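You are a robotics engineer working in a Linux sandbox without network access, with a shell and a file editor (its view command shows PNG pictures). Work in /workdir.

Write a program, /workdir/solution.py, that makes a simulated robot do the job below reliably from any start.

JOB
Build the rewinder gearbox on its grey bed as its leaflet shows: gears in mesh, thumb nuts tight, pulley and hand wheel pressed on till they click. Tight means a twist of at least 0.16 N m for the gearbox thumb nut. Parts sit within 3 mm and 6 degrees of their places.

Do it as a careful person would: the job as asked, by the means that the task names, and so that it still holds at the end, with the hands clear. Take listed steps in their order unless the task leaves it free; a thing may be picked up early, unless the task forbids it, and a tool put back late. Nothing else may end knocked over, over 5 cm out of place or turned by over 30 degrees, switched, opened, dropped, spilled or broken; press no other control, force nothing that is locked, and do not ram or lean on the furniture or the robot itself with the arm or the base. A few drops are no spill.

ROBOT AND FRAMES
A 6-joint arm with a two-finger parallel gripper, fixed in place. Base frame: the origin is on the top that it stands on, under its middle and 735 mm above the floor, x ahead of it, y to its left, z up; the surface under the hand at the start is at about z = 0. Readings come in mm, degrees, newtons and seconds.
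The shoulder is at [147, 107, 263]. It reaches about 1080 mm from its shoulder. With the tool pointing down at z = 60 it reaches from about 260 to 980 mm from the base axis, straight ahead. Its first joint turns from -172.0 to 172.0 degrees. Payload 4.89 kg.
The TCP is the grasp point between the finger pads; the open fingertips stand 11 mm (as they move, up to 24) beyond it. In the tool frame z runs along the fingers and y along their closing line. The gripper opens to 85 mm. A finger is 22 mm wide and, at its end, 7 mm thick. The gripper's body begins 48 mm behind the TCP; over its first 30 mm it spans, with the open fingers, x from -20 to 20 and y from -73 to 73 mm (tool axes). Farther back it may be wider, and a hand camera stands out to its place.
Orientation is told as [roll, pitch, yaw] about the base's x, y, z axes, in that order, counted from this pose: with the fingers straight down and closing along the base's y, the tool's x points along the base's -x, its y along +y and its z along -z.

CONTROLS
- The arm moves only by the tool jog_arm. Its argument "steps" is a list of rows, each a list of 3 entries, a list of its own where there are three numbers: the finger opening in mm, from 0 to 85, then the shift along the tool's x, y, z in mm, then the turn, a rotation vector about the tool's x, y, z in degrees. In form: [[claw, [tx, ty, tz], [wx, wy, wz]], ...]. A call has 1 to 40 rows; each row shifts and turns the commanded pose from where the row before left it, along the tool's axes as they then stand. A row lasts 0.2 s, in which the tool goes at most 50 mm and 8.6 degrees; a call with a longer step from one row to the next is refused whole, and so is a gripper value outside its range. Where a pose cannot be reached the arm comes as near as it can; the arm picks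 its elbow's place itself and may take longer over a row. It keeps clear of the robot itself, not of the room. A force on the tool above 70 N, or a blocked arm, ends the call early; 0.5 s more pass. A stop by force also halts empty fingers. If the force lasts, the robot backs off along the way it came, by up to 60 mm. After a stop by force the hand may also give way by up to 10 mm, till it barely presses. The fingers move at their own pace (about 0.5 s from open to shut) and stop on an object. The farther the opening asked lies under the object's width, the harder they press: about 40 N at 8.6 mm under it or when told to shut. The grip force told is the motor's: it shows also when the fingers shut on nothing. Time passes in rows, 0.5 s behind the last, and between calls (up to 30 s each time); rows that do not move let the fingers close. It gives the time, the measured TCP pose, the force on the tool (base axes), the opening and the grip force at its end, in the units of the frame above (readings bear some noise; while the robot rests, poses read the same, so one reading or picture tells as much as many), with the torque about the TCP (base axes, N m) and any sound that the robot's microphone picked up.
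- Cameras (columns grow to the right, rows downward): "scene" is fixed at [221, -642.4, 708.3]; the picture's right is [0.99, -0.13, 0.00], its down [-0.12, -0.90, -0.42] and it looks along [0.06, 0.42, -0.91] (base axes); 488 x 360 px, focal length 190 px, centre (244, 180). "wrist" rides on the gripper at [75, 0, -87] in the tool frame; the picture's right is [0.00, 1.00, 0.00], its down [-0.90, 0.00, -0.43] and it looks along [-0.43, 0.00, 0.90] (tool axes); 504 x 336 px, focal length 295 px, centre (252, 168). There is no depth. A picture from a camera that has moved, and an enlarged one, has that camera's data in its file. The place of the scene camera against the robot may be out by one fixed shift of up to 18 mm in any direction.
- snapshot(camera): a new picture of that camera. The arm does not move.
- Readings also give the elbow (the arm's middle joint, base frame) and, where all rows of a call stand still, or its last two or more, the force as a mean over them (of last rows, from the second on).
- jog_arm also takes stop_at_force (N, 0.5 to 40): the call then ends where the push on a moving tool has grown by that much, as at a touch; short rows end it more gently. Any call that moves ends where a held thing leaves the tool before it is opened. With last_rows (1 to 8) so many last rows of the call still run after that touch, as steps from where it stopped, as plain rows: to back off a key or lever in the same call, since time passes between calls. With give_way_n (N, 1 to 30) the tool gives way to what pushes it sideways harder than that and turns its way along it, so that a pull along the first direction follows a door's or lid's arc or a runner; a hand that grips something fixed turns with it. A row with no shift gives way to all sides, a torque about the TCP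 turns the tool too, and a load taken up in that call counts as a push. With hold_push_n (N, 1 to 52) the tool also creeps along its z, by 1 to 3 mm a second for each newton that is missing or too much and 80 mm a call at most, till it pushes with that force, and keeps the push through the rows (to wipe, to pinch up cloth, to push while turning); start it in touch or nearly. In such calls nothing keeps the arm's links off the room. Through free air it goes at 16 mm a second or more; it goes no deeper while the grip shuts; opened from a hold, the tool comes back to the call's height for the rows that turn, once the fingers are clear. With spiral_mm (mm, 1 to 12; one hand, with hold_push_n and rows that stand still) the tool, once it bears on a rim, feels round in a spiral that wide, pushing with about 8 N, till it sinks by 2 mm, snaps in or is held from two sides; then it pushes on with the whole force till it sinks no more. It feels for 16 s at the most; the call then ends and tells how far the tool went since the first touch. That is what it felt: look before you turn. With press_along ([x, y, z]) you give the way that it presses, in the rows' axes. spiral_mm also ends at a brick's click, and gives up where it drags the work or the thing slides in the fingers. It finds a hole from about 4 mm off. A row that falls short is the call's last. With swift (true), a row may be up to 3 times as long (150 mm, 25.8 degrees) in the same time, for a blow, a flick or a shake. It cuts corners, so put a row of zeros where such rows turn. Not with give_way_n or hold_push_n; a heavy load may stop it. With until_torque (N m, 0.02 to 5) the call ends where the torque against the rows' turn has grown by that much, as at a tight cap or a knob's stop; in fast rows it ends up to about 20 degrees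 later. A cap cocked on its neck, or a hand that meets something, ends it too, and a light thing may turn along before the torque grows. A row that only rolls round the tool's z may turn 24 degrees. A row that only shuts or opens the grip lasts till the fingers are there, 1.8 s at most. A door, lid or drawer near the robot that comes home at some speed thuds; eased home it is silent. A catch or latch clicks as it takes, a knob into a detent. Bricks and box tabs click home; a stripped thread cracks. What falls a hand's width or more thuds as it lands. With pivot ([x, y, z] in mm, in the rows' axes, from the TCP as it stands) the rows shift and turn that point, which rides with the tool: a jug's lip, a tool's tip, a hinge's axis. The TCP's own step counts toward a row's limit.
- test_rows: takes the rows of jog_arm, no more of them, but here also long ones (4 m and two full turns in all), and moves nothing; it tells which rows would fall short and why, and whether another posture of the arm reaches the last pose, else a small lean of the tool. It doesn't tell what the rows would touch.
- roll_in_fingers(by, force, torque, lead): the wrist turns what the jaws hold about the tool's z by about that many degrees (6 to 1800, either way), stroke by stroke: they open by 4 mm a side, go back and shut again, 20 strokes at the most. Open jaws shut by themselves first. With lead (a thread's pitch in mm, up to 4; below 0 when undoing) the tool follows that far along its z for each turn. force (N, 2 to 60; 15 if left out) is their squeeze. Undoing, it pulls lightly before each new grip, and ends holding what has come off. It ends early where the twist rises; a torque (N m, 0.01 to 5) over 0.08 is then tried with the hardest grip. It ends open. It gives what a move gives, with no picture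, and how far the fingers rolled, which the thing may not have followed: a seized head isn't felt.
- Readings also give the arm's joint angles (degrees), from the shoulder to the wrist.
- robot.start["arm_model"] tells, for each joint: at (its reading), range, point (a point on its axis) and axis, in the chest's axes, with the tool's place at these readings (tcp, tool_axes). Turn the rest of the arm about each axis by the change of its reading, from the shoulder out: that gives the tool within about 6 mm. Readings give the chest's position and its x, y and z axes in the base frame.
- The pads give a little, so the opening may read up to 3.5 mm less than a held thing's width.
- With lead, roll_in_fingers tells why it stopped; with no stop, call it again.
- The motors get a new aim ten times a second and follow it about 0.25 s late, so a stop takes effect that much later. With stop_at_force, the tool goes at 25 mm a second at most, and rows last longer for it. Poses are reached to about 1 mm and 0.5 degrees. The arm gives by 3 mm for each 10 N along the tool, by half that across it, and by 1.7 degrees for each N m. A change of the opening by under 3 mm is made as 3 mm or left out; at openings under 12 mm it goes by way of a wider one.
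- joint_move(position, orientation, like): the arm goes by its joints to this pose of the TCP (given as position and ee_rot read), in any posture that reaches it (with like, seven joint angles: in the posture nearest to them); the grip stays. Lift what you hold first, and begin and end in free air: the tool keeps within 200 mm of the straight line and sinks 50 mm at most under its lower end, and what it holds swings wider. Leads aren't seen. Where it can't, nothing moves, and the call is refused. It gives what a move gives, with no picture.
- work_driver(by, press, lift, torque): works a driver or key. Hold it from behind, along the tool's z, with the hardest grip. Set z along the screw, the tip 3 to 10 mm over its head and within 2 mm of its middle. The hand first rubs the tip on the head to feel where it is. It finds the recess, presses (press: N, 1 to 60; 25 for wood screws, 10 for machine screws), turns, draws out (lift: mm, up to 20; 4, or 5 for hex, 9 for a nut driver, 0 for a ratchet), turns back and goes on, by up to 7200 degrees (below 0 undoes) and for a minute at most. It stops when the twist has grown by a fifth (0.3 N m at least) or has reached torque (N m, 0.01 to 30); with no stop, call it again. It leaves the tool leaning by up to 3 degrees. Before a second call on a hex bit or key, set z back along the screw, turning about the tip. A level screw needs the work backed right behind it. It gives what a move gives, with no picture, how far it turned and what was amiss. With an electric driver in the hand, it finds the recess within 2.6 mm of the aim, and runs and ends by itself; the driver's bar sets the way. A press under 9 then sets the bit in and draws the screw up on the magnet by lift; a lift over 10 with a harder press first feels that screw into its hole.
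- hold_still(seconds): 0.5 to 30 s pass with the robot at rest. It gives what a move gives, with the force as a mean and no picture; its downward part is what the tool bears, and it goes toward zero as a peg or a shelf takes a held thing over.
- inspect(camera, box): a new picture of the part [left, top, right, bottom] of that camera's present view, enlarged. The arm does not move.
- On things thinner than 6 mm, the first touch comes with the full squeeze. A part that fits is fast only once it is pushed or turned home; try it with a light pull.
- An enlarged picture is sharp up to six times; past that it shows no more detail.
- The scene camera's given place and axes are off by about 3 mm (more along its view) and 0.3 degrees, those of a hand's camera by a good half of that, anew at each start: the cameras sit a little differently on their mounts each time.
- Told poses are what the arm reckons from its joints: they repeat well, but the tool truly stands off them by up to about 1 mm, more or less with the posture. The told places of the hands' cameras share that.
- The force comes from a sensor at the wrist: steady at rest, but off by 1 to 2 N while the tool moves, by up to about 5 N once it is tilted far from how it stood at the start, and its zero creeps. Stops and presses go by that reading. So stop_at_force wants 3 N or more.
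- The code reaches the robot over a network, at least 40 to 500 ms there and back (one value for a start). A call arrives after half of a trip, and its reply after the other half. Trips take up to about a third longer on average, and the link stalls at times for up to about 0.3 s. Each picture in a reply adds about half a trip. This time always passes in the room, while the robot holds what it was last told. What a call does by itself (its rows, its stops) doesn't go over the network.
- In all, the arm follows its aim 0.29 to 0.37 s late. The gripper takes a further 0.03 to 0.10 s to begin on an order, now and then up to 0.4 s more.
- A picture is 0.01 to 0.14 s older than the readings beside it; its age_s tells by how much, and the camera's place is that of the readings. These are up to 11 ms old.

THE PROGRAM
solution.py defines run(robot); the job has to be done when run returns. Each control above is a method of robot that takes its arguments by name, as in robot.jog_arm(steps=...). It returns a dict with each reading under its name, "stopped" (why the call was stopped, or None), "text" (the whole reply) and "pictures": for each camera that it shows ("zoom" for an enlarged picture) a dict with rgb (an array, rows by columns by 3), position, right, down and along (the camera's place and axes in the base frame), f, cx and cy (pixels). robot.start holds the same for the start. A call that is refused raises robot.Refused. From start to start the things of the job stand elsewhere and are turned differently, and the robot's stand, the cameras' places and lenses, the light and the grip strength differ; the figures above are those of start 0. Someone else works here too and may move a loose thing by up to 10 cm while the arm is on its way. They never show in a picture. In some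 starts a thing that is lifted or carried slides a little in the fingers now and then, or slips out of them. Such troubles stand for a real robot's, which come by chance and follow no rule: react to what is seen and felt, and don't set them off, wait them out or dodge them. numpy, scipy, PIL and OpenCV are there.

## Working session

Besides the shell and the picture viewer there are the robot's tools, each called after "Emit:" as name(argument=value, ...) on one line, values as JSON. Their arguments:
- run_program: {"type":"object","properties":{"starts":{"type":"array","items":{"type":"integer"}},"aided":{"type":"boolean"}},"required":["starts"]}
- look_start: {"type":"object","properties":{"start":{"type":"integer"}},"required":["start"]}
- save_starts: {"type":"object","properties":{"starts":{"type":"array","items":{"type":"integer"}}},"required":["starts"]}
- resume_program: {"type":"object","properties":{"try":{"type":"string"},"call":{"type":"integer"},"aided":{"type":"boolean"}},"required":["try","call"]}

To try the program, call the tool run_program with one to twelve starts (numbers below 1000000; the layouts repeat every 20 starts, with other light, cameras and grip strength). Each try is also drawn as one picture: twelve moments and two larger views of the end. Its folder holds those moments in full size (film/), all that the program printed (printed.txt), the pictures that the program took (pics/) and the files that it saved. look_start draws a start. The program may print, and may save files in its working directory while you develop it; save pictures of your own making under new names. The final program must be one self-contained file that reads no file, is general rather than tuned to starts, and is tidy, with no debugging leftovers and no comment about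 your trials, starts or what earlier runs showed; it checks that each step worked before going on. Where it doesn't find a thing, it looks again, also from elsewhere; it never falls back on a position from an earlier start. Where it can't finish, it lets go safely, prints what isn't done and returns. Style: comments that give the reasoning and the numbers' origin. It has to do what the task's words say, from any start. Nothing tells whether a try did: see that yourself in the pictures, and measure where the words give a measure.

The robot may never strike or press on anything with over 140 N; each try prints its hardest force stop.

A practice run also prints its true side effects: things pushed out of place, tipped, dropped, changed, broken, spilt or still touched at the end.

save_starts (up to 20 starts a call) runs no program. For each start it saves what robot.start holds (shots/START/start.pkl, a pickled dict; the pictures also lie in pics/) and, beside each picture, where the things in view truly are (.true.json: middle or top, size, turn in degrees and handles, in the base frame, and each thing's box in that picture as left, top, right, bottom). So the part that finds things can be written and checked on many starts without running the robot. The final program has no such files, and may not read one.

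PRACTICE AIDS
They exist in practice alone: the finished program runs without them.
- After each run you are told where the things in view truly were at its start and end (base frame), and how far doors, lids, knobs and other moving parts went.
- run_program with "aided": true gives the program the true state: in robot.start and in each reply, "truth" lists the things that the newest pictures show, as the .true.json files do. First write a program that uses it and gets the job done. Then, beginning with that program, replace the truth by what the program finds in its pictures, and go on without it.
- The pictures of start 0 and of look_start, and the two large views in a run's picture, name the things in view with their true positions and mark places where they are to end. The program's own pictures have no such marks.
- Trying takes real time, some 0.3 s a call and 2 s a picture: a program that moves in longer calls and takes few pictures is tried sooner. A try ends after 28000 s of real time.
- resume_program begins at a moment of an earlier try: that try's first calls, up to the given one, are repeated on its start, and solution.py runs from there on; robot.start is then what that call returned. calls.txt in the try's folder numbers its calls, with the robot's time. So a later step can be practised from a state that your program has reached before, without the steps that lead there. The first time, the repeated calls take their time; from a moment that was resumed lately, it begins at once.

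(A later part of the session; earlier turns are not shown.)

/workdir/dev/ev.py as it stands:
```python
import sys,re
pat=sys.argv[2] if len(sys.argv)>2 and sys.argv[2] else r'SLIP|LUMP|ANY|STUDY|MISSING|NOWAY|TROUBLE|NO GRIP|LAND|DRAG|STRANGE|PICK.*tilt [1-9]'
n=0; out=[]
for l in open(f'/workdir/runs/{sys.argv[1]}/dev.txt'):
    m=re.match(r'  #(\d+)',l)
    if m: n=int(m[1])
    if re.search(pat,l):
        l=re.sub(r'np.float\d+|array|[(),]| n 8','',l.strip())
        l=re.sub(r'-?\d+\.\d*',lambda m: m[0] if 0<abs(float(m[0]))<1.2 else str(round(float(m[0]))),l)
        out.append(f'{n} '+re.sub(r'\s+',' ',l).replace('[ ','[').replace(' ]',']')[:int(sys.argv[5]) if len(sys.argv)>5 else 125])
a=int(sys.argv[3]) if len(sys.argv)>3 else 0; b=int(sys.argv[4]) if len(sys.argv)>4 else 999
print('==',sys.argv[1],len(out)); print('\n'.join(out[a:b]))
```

```bash
cd /workdir; for s in 26 32 33 34 35 36 37 38 39 40 41 42; do python dev/ev.py 035_start$s 'SLIP|LUMP|ANY|STANDS|STUDY|MISSING|NOWAY|TROUBLE|NO GRIP|DRAG|STRANGE|70 N|force on the tool' 0 14 200; done; python dev/ev.py 035_start26 'PRESS' 0 20 100
```

```text
== 035_start26 27
94 #94 jog_arm 2r {'stop_at_force': 7} t=102 p=[627 -195 84] rot=[-0.3 -0.1 -30] F=[-0.4 -0.6 1] T=[0.13 -0.05 0.03] gap=8/43 J=[-32 32 0 107 139 90 -2] stopped in row 2: the force on the tool changed by
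119 #119 jog_arm 2r {'stop_at_force': 7} t=130 p=[652 -221 83] rot=[0.1 0.1 -30] F=[-0.2 -0.5 1] T=[0.06 -0.01 0.03] gap=8/43 J=[-33 36 0 101 136 90 -2] stopped in row 2: the force on the tool changed by 
144 #144 jog_arm 2r {'stop_at_force': 7} t=159 p=[677 -246 84] rot=[0 -0.1 -30] F=[0.3 -0.4 1] T=[0.06 0.02 0.02] gap=8/42 J=[-33 39 0 95 134 90 -3] stopped in row 2: the force on the tool changed by as m
169 #169 jog_arm 2r {'stop_at_force': 7} t=188 p=[704 -271 84] rot=[-0.1 -0.3 -30] F=[-0.4 -0.7 1] T=[0.11 0 0.04] gap=8/42 J=[-34 42 0 88 130 90 -4] stopped in row 2: the force on the tool changed by as 
194 #194 jog_arm 3r {'stop_at_force': 7} t=218 p=[627 -195 51] rot=[-0.2 -0.3 -30] F=[0.2 -0.3 2] T=[0.08 0.04 0.04] gap=15/40 J=[-32 36 0 108 144 90 -2] stopped in row 3: the force on the tool changed by
219 #219 jog_arm 3r {'stop_at_force': 7} t=248 p=[652 -220 50] rot=[-0.1 -0.1 -30] F=[0 -0.3 2] T=[0.05 -0.03 0.03] gap=15/33 J=[-33 39 0 101 140 90 -2] stopped in row 3: the force on the tool changed by 
244 #244 jog_arm 3r {'stop_at_force': 7} t=278 p=[678 -246 54] rot=[0 -0.4 -30] F=[0 -0.5 2] T=[0.07 -0.01 0.03] gap=15/37 J=[-33 42 0 95 137 90 -3] stopped in row 3: the force on the tool changed by as m
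270 #270 jog_arm 3r {'stop_at_force': 7} t=311 p=[703 -272 64] rot=[0.1 -0.5 -30] F=[0 -0.4 0.9] T=[0.05 -0.01 0.02] gap=15/40 J=[-34 44 0 89 133 90 -4] stopped in row 3: the force on the tool changed by 
295 #295 jog_arm 3r {'stop_at_force': 7} t=340 p=[627 -195 96] rot=[0.2 -0.6 -30] F=[0.1 -0.5 2] T=[0.02 -0.02 0.03] gap=14/42 J=[-32 31 0 107 138 90 -2] stopped in row 3: the force on the tool changed by
320 #320 jog_arm 3r {'stop_at_force': 7} t=367 p=[653 -221 81] rot=[0.2 -0.7 -45] F=[2 -2 0.4] T=[-0.12 -0.09 0.03] gap=26/34 J=[-33 36 0 101 138 90 13] stopped in row 3: the force on the tool changed by 
323 #323 jog_arm 2r {'stop_at_force': 10} t=371 p=[651 -220 74] rot=[0.1 -0.1 -40] F=[-0.1 -0.4 2] T=[0.04 -0.05 0.02] gap=26/34 J=[-33 36 0 101 138 90 8] stopped in row 2: the force on the tool changed b
345 #345 jog_arm 2r {'stop_at_force': 5} t=408 p=[764 -445 25] rot=[0.1 -19 58] F=[0.8 -0.2 1] T=[-0.04 0.11 0.07] gap=51/38 J=[-47 64 0 55 113 71 -105] stopped in row 2: the force on the tool changed by 
368 #368 jog_arm 2r {'stop_at_force': 7} t=436 p=[678 -246 86] rot=[-0.2 -0.4 -30] F=[0 -0.2 1] T=[0.01 -0.02 0.03] gap=27/39 J=[-33 38 0 95 134 90 -3] stopped in row 2: the force on the tool changed by a
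393 #393 jog_arm 2r {'stop_at_force': 7} t=465 p=[703 -272 106] rot=[0.1 -0.5 -30] F=[2 -0.7 -1.1] T=[-0.13 -0.12 0.03] gap=14/39 J=[-34 40 0 88 128 90 -4] stopped in row 1: the force on the tool changed 
== 035_start32 36
93 #93 jog_arm 2r {'stop_at_force': 7} t=102 p=[521 -301 82] rot=[0 0.1 -45] F=[-0.2 0.2 1.0] T=[0 -0.02 0.03] gap=8/41 J=[-47 28 0 115 143 90 -2] stopped in row 2: the force on the tool changed by as mu
118 #118 jog_arm 2r {'stop_at_force': 7} t=127 p=[546 -327 82] rot=[-0.1 0.3 -45] F=[-0.1 0.9 0.9] T=[-0.1 -0.02 0.02] gap=8/41 J=[-47 31 0 109 140 90 -2] stopped in row 2: the force on the tool changed b
143 #143 jog_arm 2r {'stop_at_force': 7} t=153 p=[572 -352 88] rot=[0.2 0.4 -45] F=[0.2 0.2 1.1] T=[-0.03 0.02 0.03] gap=8/41 J=[-47 34 0 102 136 90 -2] stopped in row 2: the force on the tool changed by 
169 #169 jog_arm 2r {'stop_at_force': 7} t=181 p=[597 -377 82] rot=[0.1 -0.5 -45] F=[-0.1 -0.1 1.0] T=[0.02 -0.03 0.02] gap=8/41 J=[-47 38 0 97 135 90 -2] stopped in row 2: the force on the tool changed b
194 #194 jog_arm 3r {'stop_at_force': 7} t=210 p=[520 -301 47] rot=[0.2 -0.9 -45] F=[-0.1 -0.1 1] T=[-0.03 -0.03 0.01] gap=15/34 J=[-47 32 0 117 150 90 -2] stopped in row 3: the force on the tool changed 
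219 #219 jog_arm 3r {'stop_at_force': 7} t=237 p=[546 -327 47] rot=[0 -0.3 -45] F=[-0.4 -0.2 0.6] T=[0.05 -0.06 0.03] gap=15/33 J=[-47 35 0 110 145 90 -2] stopped in row 3: the force on the tool changed b
244 #244 jog_arm 3r {'stop_at_force': 7} t=267 p=[571 -351 53] rot=[0 -0.3 -45] F=[0 -0.3 1] T=[0.03 -0.03 0.02] gap=15/35 J=[-47 38 0 104 142 90 -2] stopped in row 3: the force on the tool changed by as 
269 #269 jog_arm 3r {'stop_at_force': 7} t=294 p=[597 -378 61] rot=[0.2 -0.1 -45] F=[0.1 0.1 1.1] T=[0 0 0.01] gap=15/32 J=[-47 40 0 97 137 90 -2] stopped in row 3: the force on the tool changed by as muc
289 #289 jog_arm 2r {'stop_at_force': 5} t=325 p=[567 -501 62] rot=[-0.3 -6 46] F=[-0.5 0 0.7] T=[0 -0.05 0.01] gap=14/37 J=[-58 46 0 85 130 84 -104] stopped in row 2: the force on the tool changed by as 
312 #312 jog_arm 3r {'stop_at_force': 7} t=353 p=[521 -301 93] rot=[-0.3 -0.4 -45] F=[-0.3 0 1.0] T=[0 -0.04 0.03] gap=14/39 J=[-47 27 0 115 142 90 -2] stopped in row 3: the force on the tool changed by a
337 #337 jog_arm 3r {'stop_at_force': 7} t=378 p=[546 -326 74] rot=[-0.1 -0.3 -45] F=[-0.3 0.2 1] T=[-0.1 -0.02 0.02] gap=27/37 J=[-47 32 0 110 142 90 -2] stopped in row 3: the force on the tool changed b
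362 #362 jog_arm 2r {'stop_at_force': 7} t=404 p=[572 -353 91] rot=[0.1 0.3 -45] F=[2 -2 0.1] T=[-0.13 -0.08 0.01] gap=27/34 J=[-47 34 0 102 136 90 -2] stopped in row 1: the force on the tool changed by a
364 #364 jog_arm 2r {'stop_at_force': 10} t=406 p=[572 -353 90] rot=[0.1 -0.3 -40] F=[2 -0.9 -0.6] T=[-0.05 -0.17 0] gap=27/34 J=[-47 34 0 103 137 90 -7] stopped in row 2: the force on the tool changed by
387 #387 jog_arm 2r {'stop_at_force': 5} t=444 p=[362 -196 36] rot=[-0.1 18 57] F=[0 0.3 2] T=[-0.08 -0.08 0.04] gap=14/35 J=[-43 25 0 146 174 108 -100] stopped in row 2: the force on the tool changed by 
== 035_start33 28
89 #89 jog_arm 2r {'stop_at_force': 7} t=98 p=[626 -195 83] rot=[0.1 -0.1 -30] F=[0.3 -0.1 0.9] T=[0.01 -0.01 0.01] gap=8/44 J=[-32 32 0 107 139 90 -2] stopped in row 2: the force on the tool changed by 
114 #114 jog_arm 2r {'stop_at_force': 7} t=126 p=[651 -221 83] rot=[0 0.1 -30] F=[-0.1 -0.2 1] T=[0.07 -0.04 0.01] gap=8/44 J=[-33 36 0 101 136 90 -3] stopped in row 2: the force on the tool changed by as
139 #139 jog_arm 2r {'stop_at_force': 7} t=154 p=[676 -246 82] rot=[0.2 -0.3 -30] F=[-0.7 0.3 0.9] T=[0.01 -0.08 0.02] gap=8/44 J=[-34 39 0 95 134 90 -3] stopped in row 2: the force on the tool changed by
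164 #164 jog_arm 2r {'stop_at_force': 7} t=182 p=[702 -272 82] rot=[0 0.4 -30] F=[0 0 0.5] T=[-0.01 -0.03 0.01] gap=8/44 J=[-34 42 0 88 130 90 -4] stopped in row 2: the force on the tool changed by as muc
189 #189 jog_arm 3r {'stop_at_force': 7} t=211 p=[626 -195 48] rot=[0 -0.8 -30] F=[0.1 0.2 1.0] T=[-0.02 0 0.01] gap=15/34 J=[-32 36 0 108 145 90 -2] stopped in row 3: the force on the tool changed by as 
214 #214 jog_arm 3r {'stop_at_force': 7} t=240 p=[651 -221 49] rot=[0.1 -1.1 -30] F=[0.1 -0.2 0.3] T=[0.04 -0.03 0.01] gap=15/38 J=[-33 39 0 102 142 90 -3] stopped in row 3: the force on the tool changed 
239 #239 jog_arm 3r {'stop_at_force': 7} t=270 p=[676 -246 53] rot=[0 -0.1 -30] F=[-0.1 0.1 0.9] T=[-0.03 -0.05 0.01] gap=14/39 J=[-33 42 0 95 137 90 -3] stopped in row 3: the force on the tool changed by
264 #264 jog_arm 3r {'stop_at_force': 7} t=299 p=[702 -271 63] rot=[0.1 -0.4 -30] F=[-0.1 -0.5 0.8] T=[0.07 -0.05 0] gap=14/36 J=[-34 44 0 89 133 90 -4] stopped in row 3: the force on the tool changed by 
289 #289 jog_arm 3r {'stop_at_force': 7} t=328 p=[626 -196 94] rot=[-0.2 0 -30] F=[0.2 -0.3 0.8] T=[0.06 -0.04 0] gap=14/35 J=[-32 31 0 106 138 90 -2] stopped in row 3: the force on the tool changed by as
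314 #314 jog_arm 3r {'stop_at_force': 7} t=357 p=[651 -220 74] rot=[-0.1 -0.3 -45] F=[-0.1 -0.7 1.1] T=[0.08 -0.06 0] gap=27/36 J=[-33 36 0 102 138 90 12] stopped in row 3: the force on the tool changed b
339 #339 jog_arm 2r {'stop_at_force': 7} t=384 p=[676 -246 85] rot=[0 -0.4 -30] F=[-0.2 -0.5 0.5] T=[0.05 -0.09 0] gap=27/37 J=[-33 38 0 95 134 90 -3] stopped in row 2: the force on the tool changed by as
348 STRANGE
378 #378 jog_arm 2r {'stop_at_force': 7} t=426 p=[702 -271 97] rot=[-0.1 -0.3 -30] F=[0.2 -0.5 0.6] T=[0.04 0 0.01] gap=14/42 J=[-34 41 0 88 129 90 -4] stopped in row 2: the force on the tool changed by a
403 #403 jog_arm 3r {'stop_at_force': 7} t=456 p=[593 -163 75] rot=[-0.1 -0.6 -30] F=[0 -0.7 0.7] T=[0.08 -0.02 0] gap=18/42 J=[-31 29 0 115 145 90 -1] stopped in row 3: the force on the tool changed by a
== 035_start34 28
89 #89 jog_arm 2r {'stop_at_force': 7} t=101 p=[592 -232 82] rot=[0.2 0.1 -30] F=[-0.2 0.3 0.3] T=[0 -0.02 0.01] gap=8/45 J=[-37 31 0 110 141 90 -7] stopped in row 2: the force on the tool changed by as 
114 #114 jog_arm 2r {'stop_at_force': 7} t=129 p=[617 -257 82] rot=[0 -0.1 -45] F=[0.6 0.6 1.1] T=[-0.04 0.04 0.01] gap=8/45 J=[-37 34 0 104 138 90 7] stopped in row 2: the force on the tool changed by as
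139 #139 jog_arm 2r {'stop_at_force': 7} t=158 p=[642 -282 82] rot=[-0.2 0.2 -45] F=[0.3 -0.1 0.6] T=[-0.01 -0.03 0.01] gap=8/45 J=[-38 37 0 98 135 90 7] stopped in row 2: the force on the tool changed by
164 #164 jog_arm 2r {'stop_at_force': 7} t=186 p=[668 -308 83] rot=[-0.2 0.1 -45] F=[0.1 0.2 0.3] T=[-0.06 -0.04 0.01] gap=8/45 J=[-38 40 0 91 132 90 7] stopped in row 2: the force on the tool changed by 
189 #189 jog_arm 3r {'stop_at_force': 7} t=216 p=[591 -232 49] rot=[0.3 -1 -30] F=[0.7 -0.2 1.0] T=[0 0.04 0.01] gap=14/42 J=[-37 34 0 112 148 90 -7] stopped in row 3: the force on the tool changed by as 
214 #214 jog_arm 3r {'stop_at_force': 7} t=246 p=[616 -257 49] rot=[-0.1 -0.2 -45] F=[0.3 -0.4 1.0] T=[0.02 -0.01 0.01] gap=14/42 J=[-37 37 0 105 143 90 8] stopped in row 3: the force on the tool changed 
239 #239 jog_arm 3r {'stop_at_force': 7} t=276 p=[642 -283 53] rot=[0.3 -0.4 -30] F=[0.2 0.2 0.5] T=[0 0.03 0] gap=15/41 J=[-38 40 0 99 139 90 -8] stopped in row 3: the force on the tool changed by as muc
264 #264 jog_arm 3r {'stop_at_force': 7} t=308 p=[667 -308 63] rot=[0 -0.4 -30] F=[0.3 0 0.5] T=[-0.02 0.02 0] gap=15/38 J=[-38 42 0 92 135 90 -8] stopped in row 3: the force on the tool changed by as muc
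284 #284 jog_arm 2r {'stop_at_force': 5} t=342 p=[595 -532 61] rot=[-0.1 -22 46] F=[0.8 0.2 0.8] T=[-0.05 0.06 -0.05] gap=14/37 J=[-62 52 0 74 119 69 -109] stopped in row 2: the force on the tool changed 
307 #307 jog_arm 3r {'stop_at_force': 7} t=372 p=[591 -232 95] rot=[0 -0.3 -30] F=[0.1 -0.1 0.7] T=[0 0.02 0.01] gap=14/40 J=[-37 29 0 110 140 90 -7] stopped in row 3: the force on the tool changed by as 
332 #332 jog_arm 3r {'stop_at_force': 7} t=401 p=[617 -257 74] rot=[-0.1 -0.3 -45] F=[0 -0.4 0.7] T=[0.03 -0.01 0.01] gap=27/40 J=[-37 35 0 105 140 90 8] stopped in row 3: the force on the tool changed by
357 #357 jog_arm 2r {'stop_at_force': 7} t=430 p=[642 -282 85] rot=[-0.2 -0.5 -45] F=[0 0.1 0.1] T=[-0.04 0 0.01] gap=27/37 J=[-38 37 0 98 136 90 7] stopped in row 2: the force on the tool changed by as m
377 #377 jog_arm 2r {'stop_at_force': 5} t=465 p=[413 -262 36] rot=[-0.1 38 -126] F=[0.4 0.1 2] T=[-0.09 0.04 -0.09] gap=14/37 J=[-72 30 0 128 133 60 47] stopped in row 2: the force on the tool changed by
400 #400 jog_arm 2r {'stop_at_force': 7} t=494 p=[667 -307 97] rot=[0.2 0 -30] F=[-0.1 -0.3 0.8] T=[0.03 -0.01 0.01] gap=14/37 J=[-38 39 0 91 130 90 -8] stopped in row 2: the force on the tool changed by 
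== 035_start35 40
96 #96 jog_arm 2r {'stop_at_force': 7} t=110 p=[619 -306 82] rot=[-0.1 -0.2 -45] F=[-0.5 0 2] T=[-0.01 -0.09 0.02] gap=8/37 J=[-41 36 0 100 136 90 4] stopped in row 2: the force on the tool changed by as
121 #121 jog_arm 2r {'stop_at_force': 7} t=138 p=[583 -306 88] rot=[0 0.1 -30] F=[0.3 0 1] T=[-0.03 0 0.01] gap=8/37 J=[-43 32 0 106 138 90 -13] stopped in row 2: the force on the tool changed by as much 
146 #146 jog_arm 2r {'stop_at_force': 7} t=165 p=[547 -306 82] rot=[0 0.2 -30] F=[-0.2 -0.2 1] T=[0.03 -0.07 0.01] gap=8/36 J=[-46 30 0 111 141 90 -16] stopped in row 2: the force on the tool changed by a
171 #171 jog_arm 2r {'stop_at_force': 7} t=192 p=[511 -306 82] rot=[-0.1 0 -30] F=[-0.4 -0.6 1] T=[0.06 -0.08 0.01] gap=8/37 J=[-48 27 0 116 144 90 -18] stopped in row 2: the force on the tool changed by 
196 #196 jog_arm 3r {'stop_at_force': 7} t=222 p=[618 -306 49] rot=[0.1 -0.8 -30] F=[-0.3 -0.1 2] T=[0.01 -0.04 0.02] gap=15/31 J=[-41 39 0 101 141 90 -11] stopped in row 3: the force on the tool changed 
210 #210 jog_arm 6r {'stop_at_force': 5} t=244 p=[970 -264 26] rot=[0 -13 -23] F=[-0.4 -0.1 0.9] T=[0.04 -0.06 0.04] gap=27/0 J=[-24 77 0 31 121 90 -2] stopped in row 6: the force on the tool changed by a
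217 #217 jog_arm 2r {'stop_at_force': 5} t=256 p=[844 -229 26] rot=[-0.1 -13 74] F=[-0.3 0 2] T=[-0.03 -0.04 0.01] gap=15/33 J=[-30 61 0 60 118 77 -104] stopped in row 2: the force on the tool changed by 
232 NO GRIP
232 MISSING
253 STUDY medium spacer 3 [0.85 0.58] [927 -227 9] free 0.88 [926 -227 9] 1 []
273 #273 jog_arm 3r {'stop_at_force': 7} t=331 p=[583 -306 48] rot=[0.2 -0.5 -30] F=[-0.6 0.4 2] T=[-0.02 -0.11 0.03] gap=14/32 J=[-43 37 0 106 144 90 -14] stopped in row 3: the force on the tool changed 
298 #298 jog_arm 3r {'stop_at_force': 7} t=360 p=[547 -305 52] rot=[0.3 -0.7 -15] F=[-0.7 0.1 2] T=[0.01 -0.13 0.03] gap=14/33 J=[-46 34 0 112 146 89 -31] stopped in row 3: the force on the tool changed b
317 #317 jog_arm 2r {'stop_at_force': 5} t=414 p=[751 -247 43] rot=[0.3 -50 -111] F=[-0.7 0.6 1] T=[-0.02 -0.19 0.11] gap=15/30 J=[-16 59 0 74 128 140 98] stopped in row 2: the force on the tool changed b
335 SLIP extra long spacer [630 -285 150]
== 035_start36 74
93 #93 jog_arm 2r {'stop_at_force': 7} t=127 p=[619 -306 81] rot=[-0.3 0 -45] F=[0.4 0.4 0.8] T=[-0.04 0.06 0.01] gap=8/42 J=[-41 36 0 100 136 90 4] stopped in row 2: the force on the tool changed by as 
118 #118 jog_arm 2r {'stop_at_force': 7} t=159 p=[583 -306 81] rot=[0.2 -0.1 -30] F=[0.4 -0.6 0.7] T=[0.06 0.07 0.01] gap=8/42 J=[-43 33 0 106 139 90 -13] stopped in row 2: the force on the tool changed b
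143 #143 jog_arm 2r {'stop_at_force': 7} t=191 p=[546 -305 82] rot=[0.1 -0.3 -30] F=[0.1 0.7 1] T=[-0.1 -0.01 0.02] gap=8/42 J=[-46 30 0 111 142 90 -15] stopped in row 2: the force on the tool changed by 
168 #168 jog_arm 2r {'stop_at_force': 7} t=223 p=[511 -305 81] rot=[-0.1 -0.2 -30] F=[0.9 -0.1 0.8] T=[0.02 0.08 0] gap=8/42 J=[-48 28 0 116 144 90 -18] stopped in row 2: the force on the tool changed by 
193 #193 jog_arm 3r {'stop_at_force': 7} t=257 p=[619 -306 47] rot=[0.1 -0.6 -30] F=[0.1 0.2 0.7] T=[-0.04 0 0.01] gap=15/37 J=[-41 40 0 101 141 90 -11] stopped in row 3: the force on the tool changed by 
218 #218 jog_arm 3r {'stop_at_force': 7} t=293 p=[583 -306 47] rot=[0 -0.4 -30] F=[0.2 0.3 0.6] T=[-0.02 0.02 0.02] gap=15/40 J=[-43 37 0 106 144 90 -13] stopped in row 3: the force on the tool changed by
243 #243 jog_arm 3r {'stop_at_force': 7} t=326 p=[547 -305 51] rot=[-0.1 -0.1 -15] F=[0.8 0.4 1] T=[-0.06 0.08 0.01] gap=15/38 J=[-46 34 0 112 146 90 -31] stopped in row 3: the force on the tool changed b
< truncated lines 85-100 >
..._at_force': 5} t=293 p=[430 -182 45] rot=[-0.2 12 63] F=[0.1 -0.5 -0.5] T=[0.03 0.01 0.04] gap=15/37 J=[-38 24 0 138 165 102 -101] stopped in row 2: the force on the tool changed
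308 #308 jog_arm 3r {'stop_at_force': 7} t=352 p=[627 -196 94] rot=[0 -0.2 -30] F=[-0.2 0.7 0.7] T=[-0.09 -0.05 0.03] gap=14/39 J=[-32 31 0 107 138 90 -2] stopped in row 3: the force on the tool changed b
333 #333 jog_arm 3r {'stop_at_force': 7} t=379 p=[652 -221 73] rot=[-0.1 -0.2 -45] F=[-0.2 0.5 -0.2] T=[-0.08 -0.06 0.05] gap=27/40 J=[-33 36 0 101 138 90 12] stopped in row 3: the force on the tool chang
358 #358 jog_arm 2r {'stop_at_force': 7} t=407 p=[678 -246 91] rot=[-0.1 -0.4 -30] F=[2 -2 1.0] T=[-0.06 -0.24 0.04] gap=26/36 J=[-33 38 0 95 133 90 -3] stopped in row 1: the force on the tool changed by 
387 #387 jog_arm 2r {'stop_at_force': 7} t=440 p=[704 -272 104] rot=[-0.1 -0.8 -30] F=[2 -1 -0.5] T=[-0.07 -0.2 0.04] gap=13/33 J=[-34 40 0 88 129 90 -4] stopped in row 1: the force on the tool changed by
389 #389 jog_arm 2r {'stop_at_force': 10} t=443 p=[704 -272 103] rot=[-0.1 -0.6 -25] F=[2 -1 -0.3] T=[-0.06 -0.16 0.05] gap=13/33 J=[-34 40 0 88 129 90 -9] stopped in row 2: the force on the tool changed 
391 #391 jog_arm 2r {'stop_at_force': 13} t=446 p=[703 -271 96] rot=[0.1 -0.1 -35] F=[0.2 -0.5 2] T=[0.02 0.03 0.02] gap=13/32 J=[-34 41 0 88 129 90 1] stopped in row 2: the force on the tool changed by a
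== 035_start38 28
94 #94 jog_arm 2r {'stop_at_force': 7} t=112 p=[521 -302 83] rot=[0.1 0.3 -45] F=[-0.6 -0.5 1.0] T=[0.09 -0.06 0.01] gap=8/46 J=[-47 28 0 115 143 90 -2] stopped in row 2: the force on the tool changed by
119 #119 jog_arm 2r {'stop_at_force': 7} t=140 p=[546 -328 83] rot=[0.1 0.3 -45] F=[0.1 0.2 0.8] T=[0.01 -0.01 0.01] gap=8/46 J=[-47 31 0 109 140 90 -2] stopped in row 2: the force on the tool changed by 
144 #144 jog_arm 2r {'stop_at_force': 7} t=169 p=[571 -352 83] rot=[0 -0.4 -45] F=[-0.2 0 0.6] T=[0.05 -0.03 0.02] gap=8/46 J=[-47 34 0 103 138 90 -2] stopped in row 2: the force on the tool changed by as
169 #169 jog_arm 2r {'stop_at_force': 7} t=198 p=[597 -378 82] rot=[-0.1 -0.3 -45] F=[0.2 -0.2 0.4] T=[0.04 0.04 0.01] gap=8/46 J=[-47 38 0 96 135 90 -2] stopped in row 2: the force on the tool changed by
194 #194 jog_arm 3r {'stop_at_force': 7} t=229 p=[520 -302 48] rot=[-0.1 -1 -45] F=[-0.1 0.5 0.9] T=[-0.06 -0.03 0.01] gap=15/44 J=[-47 32 0 117 150 90 -2] stopped in row 3: the force on the tool changed 
219 #219 jog_arm 3r {'stop_at_force': 7} t=260 p=[546 -327 48] rot=[0.1 -0.4 -45] F=[-0.3 -0.1 0.7] T=[0.02 -0.06 0] gap=15/35 J=[-47 35 0 110 145 90 -2] stopped in row 3: the force on the tool changed by
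244 #244 jog_arm 3r {'stop_at_force': 7} t=290 p=[571 -353 53] rot=[0.1 -0.4 -45] F=[-0.3 0.1 1.1] T=[-0.02 -0.05 0.01] gap=15/44 J=[-47 38 0 104 142 90 -2] stopped in row 3: the force on the tool changed
269 #269 jog_arm 3r {'stop_at_force': 7} t=320 p=[597 -377 63] rot=[0.1 -0.2 -45] F=[-0.3 0.1 1.1] T=[-0.04 -0.06 0] gap=15/40 J=[-47 40 0 97 137 90 -2] stopped in row 3: the force on the tool changed by 
294 #294 jog_arm 3r {'stop_at_force': 7} t=350 p=[520 -302 95] rot=[-0.2 -0.5 -45] F=[-0.3 -0.1 1] T=[0.06 -0.07 0.01] gap=14/38 J=[-47 26 0 115 142 90 -2] stopped in row 3: the force on the tool changed 
315 #315 jog_arm 2r {'stop_at_force': 5} t=386 p=[472 -32 23] rot=[-0.1 14 86] F=[-0.3 0.4 0.5] T=[-0.03 -0.06 0.04] gap=51/43 J=[-15 29 0 138 170 103 -102] stopped in row 2: the force on the tool changed
338 #338 jog_arm 3r {'stop_at_force': 7} t=417 p=[546 -327 74] rot=[-0.2 -0.5 -45] F=[-0.7 0.4 1.0] T=[-0.04 -0.09 0.02] gap=26/39 J=[-47 32 0 110 142 90 -2] stopped in row 3: the force on the tool change
359 #359 jog_arm 2r {'stop_at_force': 5} t=454 p=[730 -535 23] rot=[-0.2 -19 51] F=[-0.6 -0.2 1] T=[0.04 -0.09 -0.01] gap=51/41 J=[-53 68 0 47 110 71 -105] stopped in row 2: the force on the tool changed 
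383 #383 jog_arm 2r {'stop_at_force': 7} t=486 p=[571 -353 84] rot=[0 0.1 -45] F=[-0.7 0.2 0.5] T=[0 -0.08 0.01] gap=27/37 J=[-47 34 0 103 137 90 -2] stopped in row 2: the force on the tool changed by as 
408 #408 jog_arm 2r {'stop_at_force': 7} t=514 p=[597 -378 97] rot=[0.1 -0.6 -45] F=[-0.5 -0.1 0.6] T=[0.03 -0.04 0] gap=14/37 J=[-47 36 0 96 134 90 -2] stopped in row 2: the force on the tool changed by 
== 035_start39 401
95 #95 jog_arm 2r {'stop_at_force': 7} t=115 p=[532 205 82] rot=[0.2 -0.5 15] F=[0.2 0 1.0] T=[0 0.06 -0.01] gap=8/47 J=[8 24 0 122 147 90 -7] stopped in row 2: the force on the tool changed by as much a
120 #120 jog_arm 2r {'stop_at_force': 7} t=142 p=[568 205 80] rot=[-0.1 -0.2 15] F=[0.4 0.4 0.8] T=[-0.03 0 0] gap=8/47 J=[8 28 0 116 144 90 -7] stopped in row 2: the force on the tool changed by as much 
145 #145 jog_arm 2r {'stop_at_force': 7} t=170 p=[604 205 82] rot=[-0.1 0.1 0.2] F=[-0.2 0.7 0.6] T=[-0.09 -0.01 0.01] gap=8/46 J=[7 31 0 110 141 90 7] stopped in row 2: the force on the tool changed by a
171 #171 jog_arm 2r {'stop_at_force': 7} t=200 p=[640 205 81] rot=[0.2 0 0.5] F=[0.3 0 0.9] T=[-0.06 0.06 0.02] gap=8/47 J=[7 34 0 104 138 90 6] stopped in row 2: the force on the tool changed by as much 
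185 #185 jog_arm 6r {'stop_at_force': 5} t=223 p=[295 91 26] rot=[-0.1 20 16] F=[3 -0.3 -2] T=[0 0.49 -0.09] gap=28/0.1 J=[-4 17 0 150 148 97 -18] stopped in row 6: the force on the tool passed its limit 
186 #186 jog_arm 2r t=224 p=[295 91 27] rot=[-0.2 20 16] F=[3 -0.1 -1] T=[0 0.43 -0.07] gap=28/0.1 J=[-4 17 0 150 148 97 -18] stops so far=1 the hardest at 70 N
187 #187 jog_arm 2r t=226 p=[295 91 27] rot=[-0.2 20 16] F=[3 0.1 -1] T=[-0.03 0.41 -0.06] gap=5/0.1 J=[-4 17 0 150 148 97 -18] mean force=[3 -0.1 -1.18] stops so far=1 the hardest at 70 N
188 #188 jog_arm 2r t=227 p=[295 91 27] rot=[-0.2 20 16] F=[3 -0.1 -1] T=[0.01 0.41 -0.07] gap=27/0 J=[-4 17 0 150 148 97 -18] mean force=[3 -0.11 -1] stops so far=1 the hardest at 70 N
189 #189 jog_arm 8r t=229 p=[294 90 134] rot=[-0.2 20 16] F=[3 0 -2] T=[-0.07 0.46 -0.1] gap=27/0 J=[-4 -7 0 145 119 97 -18] stops so far=1 the hardest at 70 N
189 NO GRIP
189 MISSING
190 #190 jog_arm 2r t=230 p=[294 90 134] rot=[-0.2 20 16] F=[3 0.1 -2] T=[-0.07 0.46 -0.09] gap=27/0.1 J=[-4 -7 0 145 119 97 -18] mean force=[3 0.03 -2] stops so far=1 the hardest at 70 N
191 #191 jog_arm 2r t=232 p=[294 90 134] rot=[-0.2 20 16] F=[3 0 -2] T=[-0.06 0.46 -0.09] gap=85/0 J=[-4 -7 0 145 119 97 -18] mean force=[3 -0.01 -2] stops so far=1 the hardest at 70 N
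193 #193 jog_arm 12r t=236 p=[342 102 310] rot=[0.4 22 20] F=[3 -0.2 -2] T=[-0.02 0.47 -0.11] gap=85/0 J=[0 -14 0 120 85 97 -19] mean force=[3 0.01 -1.13] stops so far=1 the hardest at 70 N
== 035_start40 30
93 #93 jog_arm 2r {'stop_at_force': 7} t=123 p=[485 -336 82] rot=[0.1 0.1 -60] F=[0.2 -0.9 1] T=[0.08 -0.01 -0.01] gap=8/44 J=[-53 27 0 117 144 90 7] stopped in row 2: the force on the tool changed by as
118 #118 jog_arm 2r {'stop_at_force': 7} t=154 p=[511 -363 82] rot=[0.2 0.2 -45] F=[-0.3 0.5 1.1] T=[-0.1 -0.04 -0.01] gap=8/43 J=[-52 31 0 110 141 90 -8] stopped in row 2: the force on the tool changed b
143 #143 jog_arm 2r {'stop_at_force': 7} t=185 p=[536 -388 81] rot=[0.2 -0.1 -45] F=[0.4 -0.2 1] T=[-0.02 0.08 -0.01] gap=8/44 J=[-52 34 0 104 138 90 -7] stopped in row 2: the force on the tool changed by
168 #168 jog_arm 2r {'stop_at_force': 7} t=217 p=[562 -413 81] rot=[-0.2 0.1 -45] F=[-0.1 1.0 2] T=[-0.09 -0.05 -0.01] gap=8/43 J=[-51 38 0 97 135 90 -6] stopped in row 2: the force on the tool changed by
193 #193 jog_arm 3r {'stop_at_force': 7} t=250 p=[485 -336 47] rot=[0 -0.1 -60] F=[0 -0.1 1] T=[0 0.02 -0.01] gap=14/40 J=[-53 32 0 117 149 90 7] stopped in row 3: the force on the tool changed by as much
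218 #218 jog_arm 3r {'stop_at_force': 7} t=284 p=[510 -362 47] rot=[-0.2 0.1 -60] F=[0.1 -0.3 2] T=[0.02 0 -0.02] gap=15/37 J=[-52 35 0 111 146 90 8] stopped in row 3: the force on the tool changed by as 
252 #252 jog_arm 3r {'stop_at_force': 7} t=336 p=[536 -388 52] rot=[0 -0.1 -60] F=[0.2 -0.2 2] T=[0.03 0.04 -0.01] gap=14/40 J=[-52 37 0 105 142 90 8] stopped in row 3: the force on the tool changed by as
272 #272 jog_arm 2r {'stop_at_force': 5} t=372 p=[404 -162 32] rot=[0.1 40 -113] F=[-0.8 -2 0] T=[0.25 -0.17 -0.01] gap=15/36 J=[-66 27 0 136 133 62 39] stopped in row 2: the force on the tool changed by 
295 #295 jog_arm 3r {'stop_at_force': 7} t=406 p=[561 -412 61] rot=[0.2 -0.6 -60] F=[0.4 -0.6 2] T=[0.07 0.04 0] gap=14/41 J=[-51 39 0 99 138 90 9] stopped in row 3: the force on the tool changed by as mu
320 #320 jog_arm 3r {'stop_at_force': 7} t=439 p=[485 -337 93] rot=[0 -0.1 -60] F=[0.4 -0.1 2] T=[-0.01 0.01 0] gap=13/42 J=[-53 26 0 116 142 90 8] stopped in row 3: the force on the tool changed by as mu
345 #345 jog_arm 3r {'stop_at_force': 7} t=472 p=[511 -362 73] rot=[-0.3 -0.2 -45] F=[0.1 -0.2 1] T=[0 0.01 -0.02] gap=27/38 J=[-52 32 0 111 143 90 -7] stopped in row 3: the force on the tool changed by a
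370 #370 jog_arm 2r {'stop_at_force': 7} t=504 p=[536 -387 83] rot=[0.2 0 -45] F=[-0.1 -0.5 1] T=[0.04 -0.02 0.01] gap=27/38 J=[-52 34 0 104 138 90 -7] stopped in row 2: the force on the tool changed by a
395 #395 jog_arm 2r {'stop_at_force': 7} t=537 p=[560 -412 96] rot=[-0.1 -1 -45] F=[-0.4 0.2 2] T=[0 -0.04 0] gap=14/40 J=[-51 36 0 99 136 90 -6] stopped in row 2: the force on the tool changed by as much
420 #420 jog_arm 3r {'stop_at_force': 7} t=571 p=[453 -305 74] rot=[0.2 -0.1 -60] F=[-0.2 -0.1 2] T=[0.04 0.04 0.01] gap=18/40 J=[-54 24 0 124 149 90 6] stopped in row 3: the force on the tool changed by 
== 035_start41 27
86 #86 jog_arm 2r {'stop_at_force': 7} t=135 p=[592 -230 81] rot=[-0.2 -0.2 -30] F=[-0.4 0.7 -0.1] T=[-0.09 -0.03 0.03] gap=8/51 J=[-37 31 0 110 141 90 -7] stopped in row 2: the force on the tool changed
111 #111 jog_arm 2r {'stop_at_force': 7} t=172 p=[617 -256 82] rot=[0.2 0.4 -30] F=[0.3 0.3 0.7] T=[-0.05 0.04 0.05] gap=8/50 J=[-37 34 0 104 138 90 -7] stopped in row 2: the force on the tool changed by 
136 #136 jog_arm 2r {'stop_at_force': 7} t=210 p=[642 -281 82] rot=[0 0.2 -45] F=[0 0.8 0.4] T=[-0.11 -0.06 0.02] gap=8/51 J=[-38 37 0 98 135 90 7] stopped in row 2: the force on the tool changed by as mu
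161 #161 jog_arm 2r {'stop_at_force': 7} t=249 p=[668 -306 81] rot=[0 0.5 -45] F=[0.1 0.7 0.3] T=[-0.12 0 0.05] gap=8/50 J=[-38 41 0 91 131 90 7] stopped in row 2: the force on the tool changed by as much
186 #186 jog_arm 3r {'stop_at_force': 7} t=292 p=[591 -230 48] rot=[0.2 -0.8 -30] F=[0.4 0.4 0.7] T=[-0.02 0.07 0.04] gap=15/46 J=[-37 34 0 112 147 90 -7] stopped in row 3: the force on the tool changed b
211 #211 jog_arm 3r {'stop_at_force': 7} t=333 p=[617 -256 47] rot=[0.1 0 -30] F=[0.4 0.5 1.0] T=[-0.11 0.06 0.03] gap=15/44 J=[-37 38 0 105 142 90 -7] stopped in row 3: the force on the tool changed by a
236 #236 jog_arm 3r {'stop_at_force': 7} t=372 p=[642 -281 52] rot=[-0.2 -0.3 -30] F=[-0.4 1 0.2] T=[-0.15 -0.05 0.04] gap=15/44 J=[-38 40 0 99 139 90 -8] stopped in row 3: the force on the tool changed b
256 #256 jog_arm 2r {'stop_at_force': 5} t=414 p=[420 -102 40] rot=[-0.3 11 73] F=[0 0 0.6] T=[0 -0.02 0.03] gap=14/42 J=[-30 23 0 144 170 101 -102] stopped in row 2: the force on the tool changed by as m
306 #306 jog_arm 3r {'stop_at_force': 7} t=497 p=[591 -230 94] rot=[0 -0.1 -30] F=[-0.5 0.2 1.0] T=[-0.04 -0.08 0.02] gap=14/49 J=[-37 29 0 110 140 90 -7] stopped in row 3: the force on the tool changed b
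331 #331 jog_arm 3r {'stop_at_force': 7} t=536 p=[616 -255 74] rot=[0.1 -0.6 -45] F=[-0.6 -0.1 1] T=[0.01 -0.07 0.04] gap=27/47 J=[-37 34 0 105 140 90 8] stopped in row 3: the force on the tool changed by
356 #356 jog_arm 2r {'stop_at_force': 7} t=574 p=[642 -281 84] rot=[-0.1 -0.9 -45] F=[-0.4 0.2 0.2] T=[-0.03 -0.07 0.02] gap=27/46 J=[-38 37 0 99 136 90 8] stopped in row 2: the force on the tool changed 
382 #382 jog_arm 2r {'stop_at_force': 7} t=614 p=[667 -306 96] rot=[-0.2 -0.1 -30] F=[0 0.2 0.8] T=[-0.03 -0.04 0.02] gap=14/43 J=[-38 39 0 91 131 90 -8] stopped in row 2: the force on the tool changed by
407 #407 jog_arm 3r {'stop_at_force': 7} t=654 p=[559 -197 74] rot=[-0.1 -0.4 -30] F=[-0.2 -0.3 0.7] T=[0.03 -0.04 0.03] gap=18/42 J=[-36 28 0 118 146 90 -6] stopped in row 3: the force on the tool change
432 #432 jog_arm 3r {'stop_at_force': 7} t=695 p=[700 -339 74] rot=[0 -0.4 -45] F=[-0.4 0.5 0.2] T=[-0.04 -0.03 0.05] gap=18/40 J=[-39 46 0 83 129 90 7] stopped in row 3: the force on the tool changed by 
== 035_start42 37
95 #95 jog_arm 2r {'stop_at_force': 7} t=107 p=[485 -338 96] rot=[-0.1 0 -60] F=[0 -0.6 2] T=[0.05 -0.07 0] gap=8/49 J=[-53 26 0 116 142 90 7] stopped in row 2: the force on the tool changed by as much a
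120 #120 jog_arm 2r {'stop_at_force': 7} t=134 p=[510 -362 81] rot=[-0.1 -0.1 -45] F=[-0.6 0 2] T=[0.1 -0.01 -0.01] gap=8/48 J=[-52 31 0 111 141 90 -7] stopped in row 2: the force on the tool changed by a
145 #145 jog_arm 2r {'stop_at_force': 7} t=162 p=[536 -387 82] rot=[-0.1 0 -45] F=[-0.1 0.2 2] T=[-0.03 -0.02 -0.01] gap=8/49 J=[-52 34 0 104 138 90 -7] stopped in row 2: the force on the tool changed by 
170 #170 jog_arm 2r {'stop_at_force': 7} t=191 p=[561 -413 82] rot=[-0.1 -0.2 -45] F=[0.3 0.5 1] T=[0.07 0.01 -0.01] gap=8/49 J=[-51 37 0 98 135 90 -6] stopped in row 2: the force on the tool changed by a
187 SLIP short spacer [460 -224 133]
230 STUDY short spacer 3 [0.7 0.51] [455 -216 3] free 0.73 [455 -216 4] 5 []
251 #251 jog_arm 3r {'stop_at_force': 7} t=311 p=[485 -337 48] rot=[0.1 -0.2 -60] F=[0.1 0 1.1] T=[0.02 0.01 -0.02] gap=14/44 J=[-53 32 0 117 149 90 7] stopped in row 3: the force on the tool changed by a
276 #276 jog_arm 3r {'stop_at_force': 7} t=340 p=[510 -362 48] rot=[0.1 -0.3 -45] F=[0.7 -0.5 2] T=[0.02 0.03 -0.02] gap=15/46 J=[-52 34 0 112 146 90 -7] stopped in row 3: the force on the tool changed by
293 SLIP long spacer [290 -342 136]
359 STUDY long spacer 3 [0.34 0.74] [254 -266 7] free 0.82 [254 -267 8] 89 []
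372 #372 jog_arm 2r {'stop_at_force': 5} t=489 p=[365 -266 31] rot=[-0.5 76 -99] F=[1 -4 -0.4] T=[0.27 -0.03 0.25] gap=15/38 J=[-75 51 0 100 76 67 6] stopped in row 2: the force on the tool changed by as 
393 STUDY long spacer 3 [0.82 0.39] [365 -258 13] free 0.83 [366 -258 14] 0 []
413 #413 jog_arm 3r {'stop_at_force': 7} t=558 p=[535 -388 51] rot=[-0.1 -0.3 -60] F=[-0.1 -0.1 0.5] T=[0 -0.04 -0.01] gap=15/44 J=[-52 37 0 105 142 90 8] stopped in row 3: the force on the tool changed b
438 #438 jog_arm 3r {'stop_at_force': 7} t=588 p=[561 -413 62] rot=[-0.1 0 -60] F=[-0.1 -0.3 2] T=[0.03 -0.05 0] gap=14/42 J=[-51 39 0 98 137 90 8] stopped in row 3: the force on the tool changed by as mu
== 035_start26 13
595 PRESS 0.2 [] [-1 0.9 7]
596 PRESS 0.1 [] [-2 1.1 12]
597 PRESS 0 [] [-2 2 16]
598 PRESS -0.1 [] [-4 2 23]
599 PRESS -0.2 [] [-5 2 28]
600 PRESS -2 ['snap'] [-6 3 30]
632 PRESS 0.6 [] [-0.8 0.9 7]
633 PRESS 0.4 [] [-0.9 0.8 10]
634 PRESS 0.1 [] [-2 2 15]
635 PRESS 0 [] [-3 2 21]
636 PRESS 0.1 [] [-4 3 25]
637 PRESS 0 [] [-4 3 30]
638 PRESS -1.0 ['snap'] [-5 4 34]
```

```bash
cd /workdir; for s in 36 39 35; do echo == $s; grep -n -i 'stopped\|stop' runs/035_start$s/dev.txt | cut -c1-60 | sed 's/^[0-9]*://; s/#[0-9]*//' | sort | uniq -c | sort -rn | head -5; done; cat dev/rec.py | head -80
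```

```text
== 36
      1    jog_arm 8r  t=1256 p=[510.0, -304.8, 133.7] rot=[
      1    jog_arm 8r  t=1238 p=[374.0, -264.4, 132.2] rot=[
      1    jog_arm 8r  t=1207 p=[618.7, -305.9, 133.6] rot=[
      1    jog_arm 8r  t=1187 p=[299.3, -182.7, 131.6] rot=[
      1    jog_arm 7r  t=1228 p=[374.4, -263.6, 84.4] rot=[0
== 39
      6    roll_in_fingers 0r {'by': 1800, 'force': 15, 'tor
      1    jog_arm 9r {'stop_at_force': 5} t=877 p=[589.0, -
      1    jog_arm 9r {'stop_at_force': 5} t=800 p=[556.8, 1
      1    jog_arm 9r  t=930 p=[588.0, -117.3, 54.9] rot=[-0
      1    jog_arm 9r  t=685 p=[528.6, 152.3, 55.6] rot=[0.3
== 35
      1    jog_arm 9r {'stop_at_force': 5} t=584 p=[764.9, -
      1    jog_arm 8r  t=754 p=[794.7, -333.3, 144.3] rot=[-
      1    jog_arm 6r {'stop_at_force': 5} t=244 p=[970.1, -
      1    jog_arm 5r {'stop_at_force': 7} t=403 p=[751.2, -
      1    jog_arm 5r {'stop_at_force': 7} t=317 p=[926.1, -
# ---- dev recorder
import pickle, sys, time, traceback
np.set_printoptions(precision=2, suppress=True, linewidth=170)
LOGF = open('dev.txt', 'w')
def log(*a):
    print(*a, file=LOGF, flush=True)
class Rec:
    def __init__(s, robot):
        s.r = robot; s.start = robot.start; s.Refused = robot.Refused; s.n = 0; s.last = robot.start; s.pics = []; s.tag = ''; s.truth = {}; s.notes = []
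        s.seen = [robot.start.get('truth')]
        if 'wrist' not in (s.start.get('pictures') or {}): s.start = dict(s.start, pictures=robot.snapshot(camera='wrist')['pictures'])
    def __getattr__(s, name):
        f = getattr(s.r, name)
        def call(**k):
            r = f(**k); s.n += 1
            if 'position' in r:
                s.last = r
                o = {a: b for a, b in k.items() if a != 'steps'}
                log(f"  #{s.n} {name} {len(k.get('steps', []))}r {o or ''} t={r['clock']:.0f} p={r['position']} rot={r['ee_rot']} F={r['contact_force']} T={r['wrist_torque']} gap={r['finger_gap']}/{r['finger_force']} J={[round(a) for a in r['joint angles']]}", (r['stopped'] or '')[:90],
                    *[f'{a}={r[a]}' for a in r if a not in ('stopped', 'text', 'clock', 'position', 'ee_rot', 'contact_force', 'wrist_torque', 'finger_gap', 'finger_force', 'joint angles', 'elbow', 'chest position', 'chest axes', 'pictures', 'truth', "joints allow a turn about the tool's z of")])
            for cam, p in (r.get('pictures') or {}).items():
                q = dict(p); q['rgb'] = cv2.imencode('.png', np.asarray(p['rgb'], np.uint8))[1]
                s.pics.append(dict(n=s.n, tag=s.tag, pic=q, pos=s.last['position'], gap=s.last['finger_gap'], truth=r.get('truth'), cam=cam))
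                if r.get('truth'): s.seen.append(r['truth'])
                log(f'  #{s.n} {name} {s.tag}')
            return r
        return call
    def note(s, *a): s.notes.append((s.n, *[(k.p, k.R) if isinstance(k, Pose) else k for k in a]))
    def save(s, **extra):
        pickle.dump(dict(pics=s.pics, notes=s.notes, truth0=s.start.get('truth'), **extra), open('log.pkl', 'wb'))
NAMES = {'steel shaft': SHAFT, 'short gear spacer': SPACERS[0], 'medium gear spacer': SPACERS[1], 'long gear spacer': SPACERS[2], 'extra long gear spacer': SPACERS[3],
         'purple gear wheel': PURPLE, 'green gear wheel': GREEN, 'yellow gear wheel': YELLOW, 'orange gear wheel': ORANGE, 'cover pillar': PILLAR, 'gearbox cover': COVER,
         'gearbox thumb nut': NUT, 'belt pulley': PULLEY, 'hand wheel': HAND_WHEEL}
def truth_of(job, kind, pose):
    bed = job.bench.bed
    if pose is None:
        return sorted({(tuple(t['centre']), t['tilt']) for T in job.robot.seen[-4:] for t in T or [] if NAMES.get(t['name']) is kind})
    return [((bed.R.T @ (t['centre'] - pose.p)).round().tolist(), t['tilt']) for t in job.robot.seen[-1] or [] if NAMES.get(t['name']) is kind and apart(t['centre'], pose.p) < 15]
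def truth_near(job, kind, place):
    return sorted({(tuple(t['centre']), t['tilt']) for T in job.robot.seen[-3:] for t in T or [] if NAMES.get(t['name']) is kind and apart(t['centre'], place) < 60})
```

```bash
cd /workdir; grep -n -m1 -B12 -A3 'passed its limit' runs/035_start39/dev.txt | cut -c1-250; echo; grep -n -m1 -B10 -A4 'passed its limit' runs/035_start36/dev.txt | cut -c1-250
```

```text
178-  #181 inspect short spacer look
179-  far short spacer [294.49  90.1   -1.12] 0.89
180-  far medium spacer [294.26  90.09  -1.12] 0.87
181-  far long spacer [294.13  90.08  -1.12] 0.64
182-  far extra long spacer [294.01  89.33  -1.12] 0.53
183-  #182 jog_arm 7r  t=218 p=[294.3, 89.8, 88.1] rot=[-0.2, 20.2, 15.6] F=[2.5, 0.1, -1.1] T=[-0.05, 0.39, -0.05] gap=27.6/0.1 J=[-4, 2, 0, 148, 131, 97, -18] 
184-  #183 inspect short spacer look
185-  near short spacer [0.02 0.17 0.  ] [294.45  90.24  -1.02] 0.81
186-  near medium spacer [-2.04 -0.39  0.  ] [294.45  90.24  -1.02] 0.49
187-  near long spacer [-2.92 -1.65  0.  ] [294.45  90.24  -1.02] 0.34
188-  near extra long spacer [0.39 1.26 0.  ] [294.45  90.24  -1.02] 0.22
189-  #184 jog_arm 2r  t=220 p=[294.3, 89.8, 88.2] rot=[-0.2, 20.2, 15.6] F=[2.4, 0.1, -1.1] T=[-0.05, 0.37, -0.05] gap=27.6/0.0 J=[-4, 2, 0, 148, 131, 97, -18] 
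190:  #185 jog_arm 6r {'stop_at_force': 5} t=223 p=[295.0, 91.0, 26.2] rot=[-0.1, 20.2, 15.6] F=[3.0, -0.3, -1.5] T=[0.0, 0.49, -0.09] gap=27.6/0.1 J=[-4, 17, 0, 150, 148, 97, -18] stopped in row 6: the force on the tool passed its limit at 70 N (the
191-  #186 jog_arm 2r  t=224 p=[295.1, 90.9, 26.9] rot=[-0.2, 20.2, 15.6] F=[2.7, -0.1, -1.3] T=[0.0, 0.43, -0.07] gap=27.6/0.1 J=[-4, 17, 0, 150, 148, 97, -18]  stops so far=1, the hardest at 70 N
192-  #187 jog_arm 2r  t=226 p=[295.1, 90.9, 26.9] rot=[-0.2, 20.2, 15.6] F=[2.6, 0.1, -1.2] T=[-0.03, 0.41, -0.06] gap=5.2/0.1 J=[-4, 17, 0, 150, 148, 97, -18]  mean force=[2.81, -0.1, -1.18] stops so far=1, the hardest at 70 N
193-  #188 jog_arm 2r  t=227 p=[295.1, 90.9, 26.9] rot=[-0.2, 20.2, 15.6] F=[2.7, -0.1, -1.2] T=[0.01, 0.41, -0.07] gap=27.2/0.0 J=[-4, 17, 0, 150, 148, 97, -18]  mean force=[2.82, -0.11, -1.21] stops so far=1, the hardest at 70 N

701-  #615 jog_arm 12r  t=1173 p=[316.8, -218.7, 200.0] rot=[-0.1, 0.2, -65.6] F=[0.9, 0.7, -0.4] T=[-0.08, 0.13, 0.02] gap=85.1/0.1 J=[-64, -14, 0, 141, 126, 90, 2]  mean force=[0.04, 1.26, -0.44]
702-  #616 snapshot pulley look
703-  #617 inspect pulley look
704-  far pulley [ 299.38 -182.78   -0.99] 0.65
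705-  #618 jog_arm 9r  t=1177 p=[299.1, -182.3, 54.0] rot=[-0.1, 0.2, -65.6] F=[0.3, 1.1, 0.8] T=[-0.13, 0.03, 0.02] gap=45.9/0.0 J=[-64, 12, 0, 156, 167, 90, 2] 
706-  #619 inspect pulley look
707-  near pulley [-0.26  0.22  0.  ] [ 299.16 -182.74   -1.42] 0.58
708-  #620 jog_arm 2r  t=1178 p=[299.6, -183.0, 52.9] rot=[-0.1, -0.3, -65.1] F=[0.1, 0.8, 0.3] T=[-0.09, 0.01, 0.03] gap=45.9/0.1 J=[-64, 12, 0, 156, 169, 90, 1] 
709-  #621 jog_arm 4r {'stop_at_force': 5} t=1181 p=[299.5, -182.5, 21.3] rot=[-0.1, 0.2, -65.6] F=[0.6, 1.0, 0.5] T=[-0.15, 0.08, 0.01] gap=45.9/0.2 J=[-64, 22, 0, 156, 179, 90, 2] stopped in row 4: the force on the tool changed by as much as was as
710-  #622 jog_arm 2r  t=1182 p=[299.1, -182.5, 23.3] rot=[-0.1, 0.2, -65.6] F=[0.3, 1.3, -0.2] T=[-0.16, 0.05, 0.02] gap=45.9/0.1 J=[-64, 22, 0, 156, 178, 90, 2] 
711:  #623 jog_arm 2r  t=1184 p=[299.1, -182.5, 23.4] rot=[-0.1, 0.2, -65.6] F=[0.3, 1.7, 0.5] T=[-0.22, 0.05, 0.02] gap=33.7/34.6 J=[-64, 22, 0, 156, 178, 90, 2] stopped in row 2: the force on the tool passed its limit at 70 N (the readings are from
712-  #624 inspect pulley look
713-  seehold 0.56 0.72 0.57
714-  #625 jog_arm 8r  t=1187 p=[299.3, -182.7, 131.6] rot=[-0.1, 0.2, -65.6] F=[0.5, 0.8, -0.7] T=[-0.1, 0.07, 0.01] gap=33.7/35.0 J=[-64, -10, 0, 152, 142, 90, 2]  stops so far=1, the hardest at 70 N
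715-PUT pulley -54.0 7.4 360 slant 0
```

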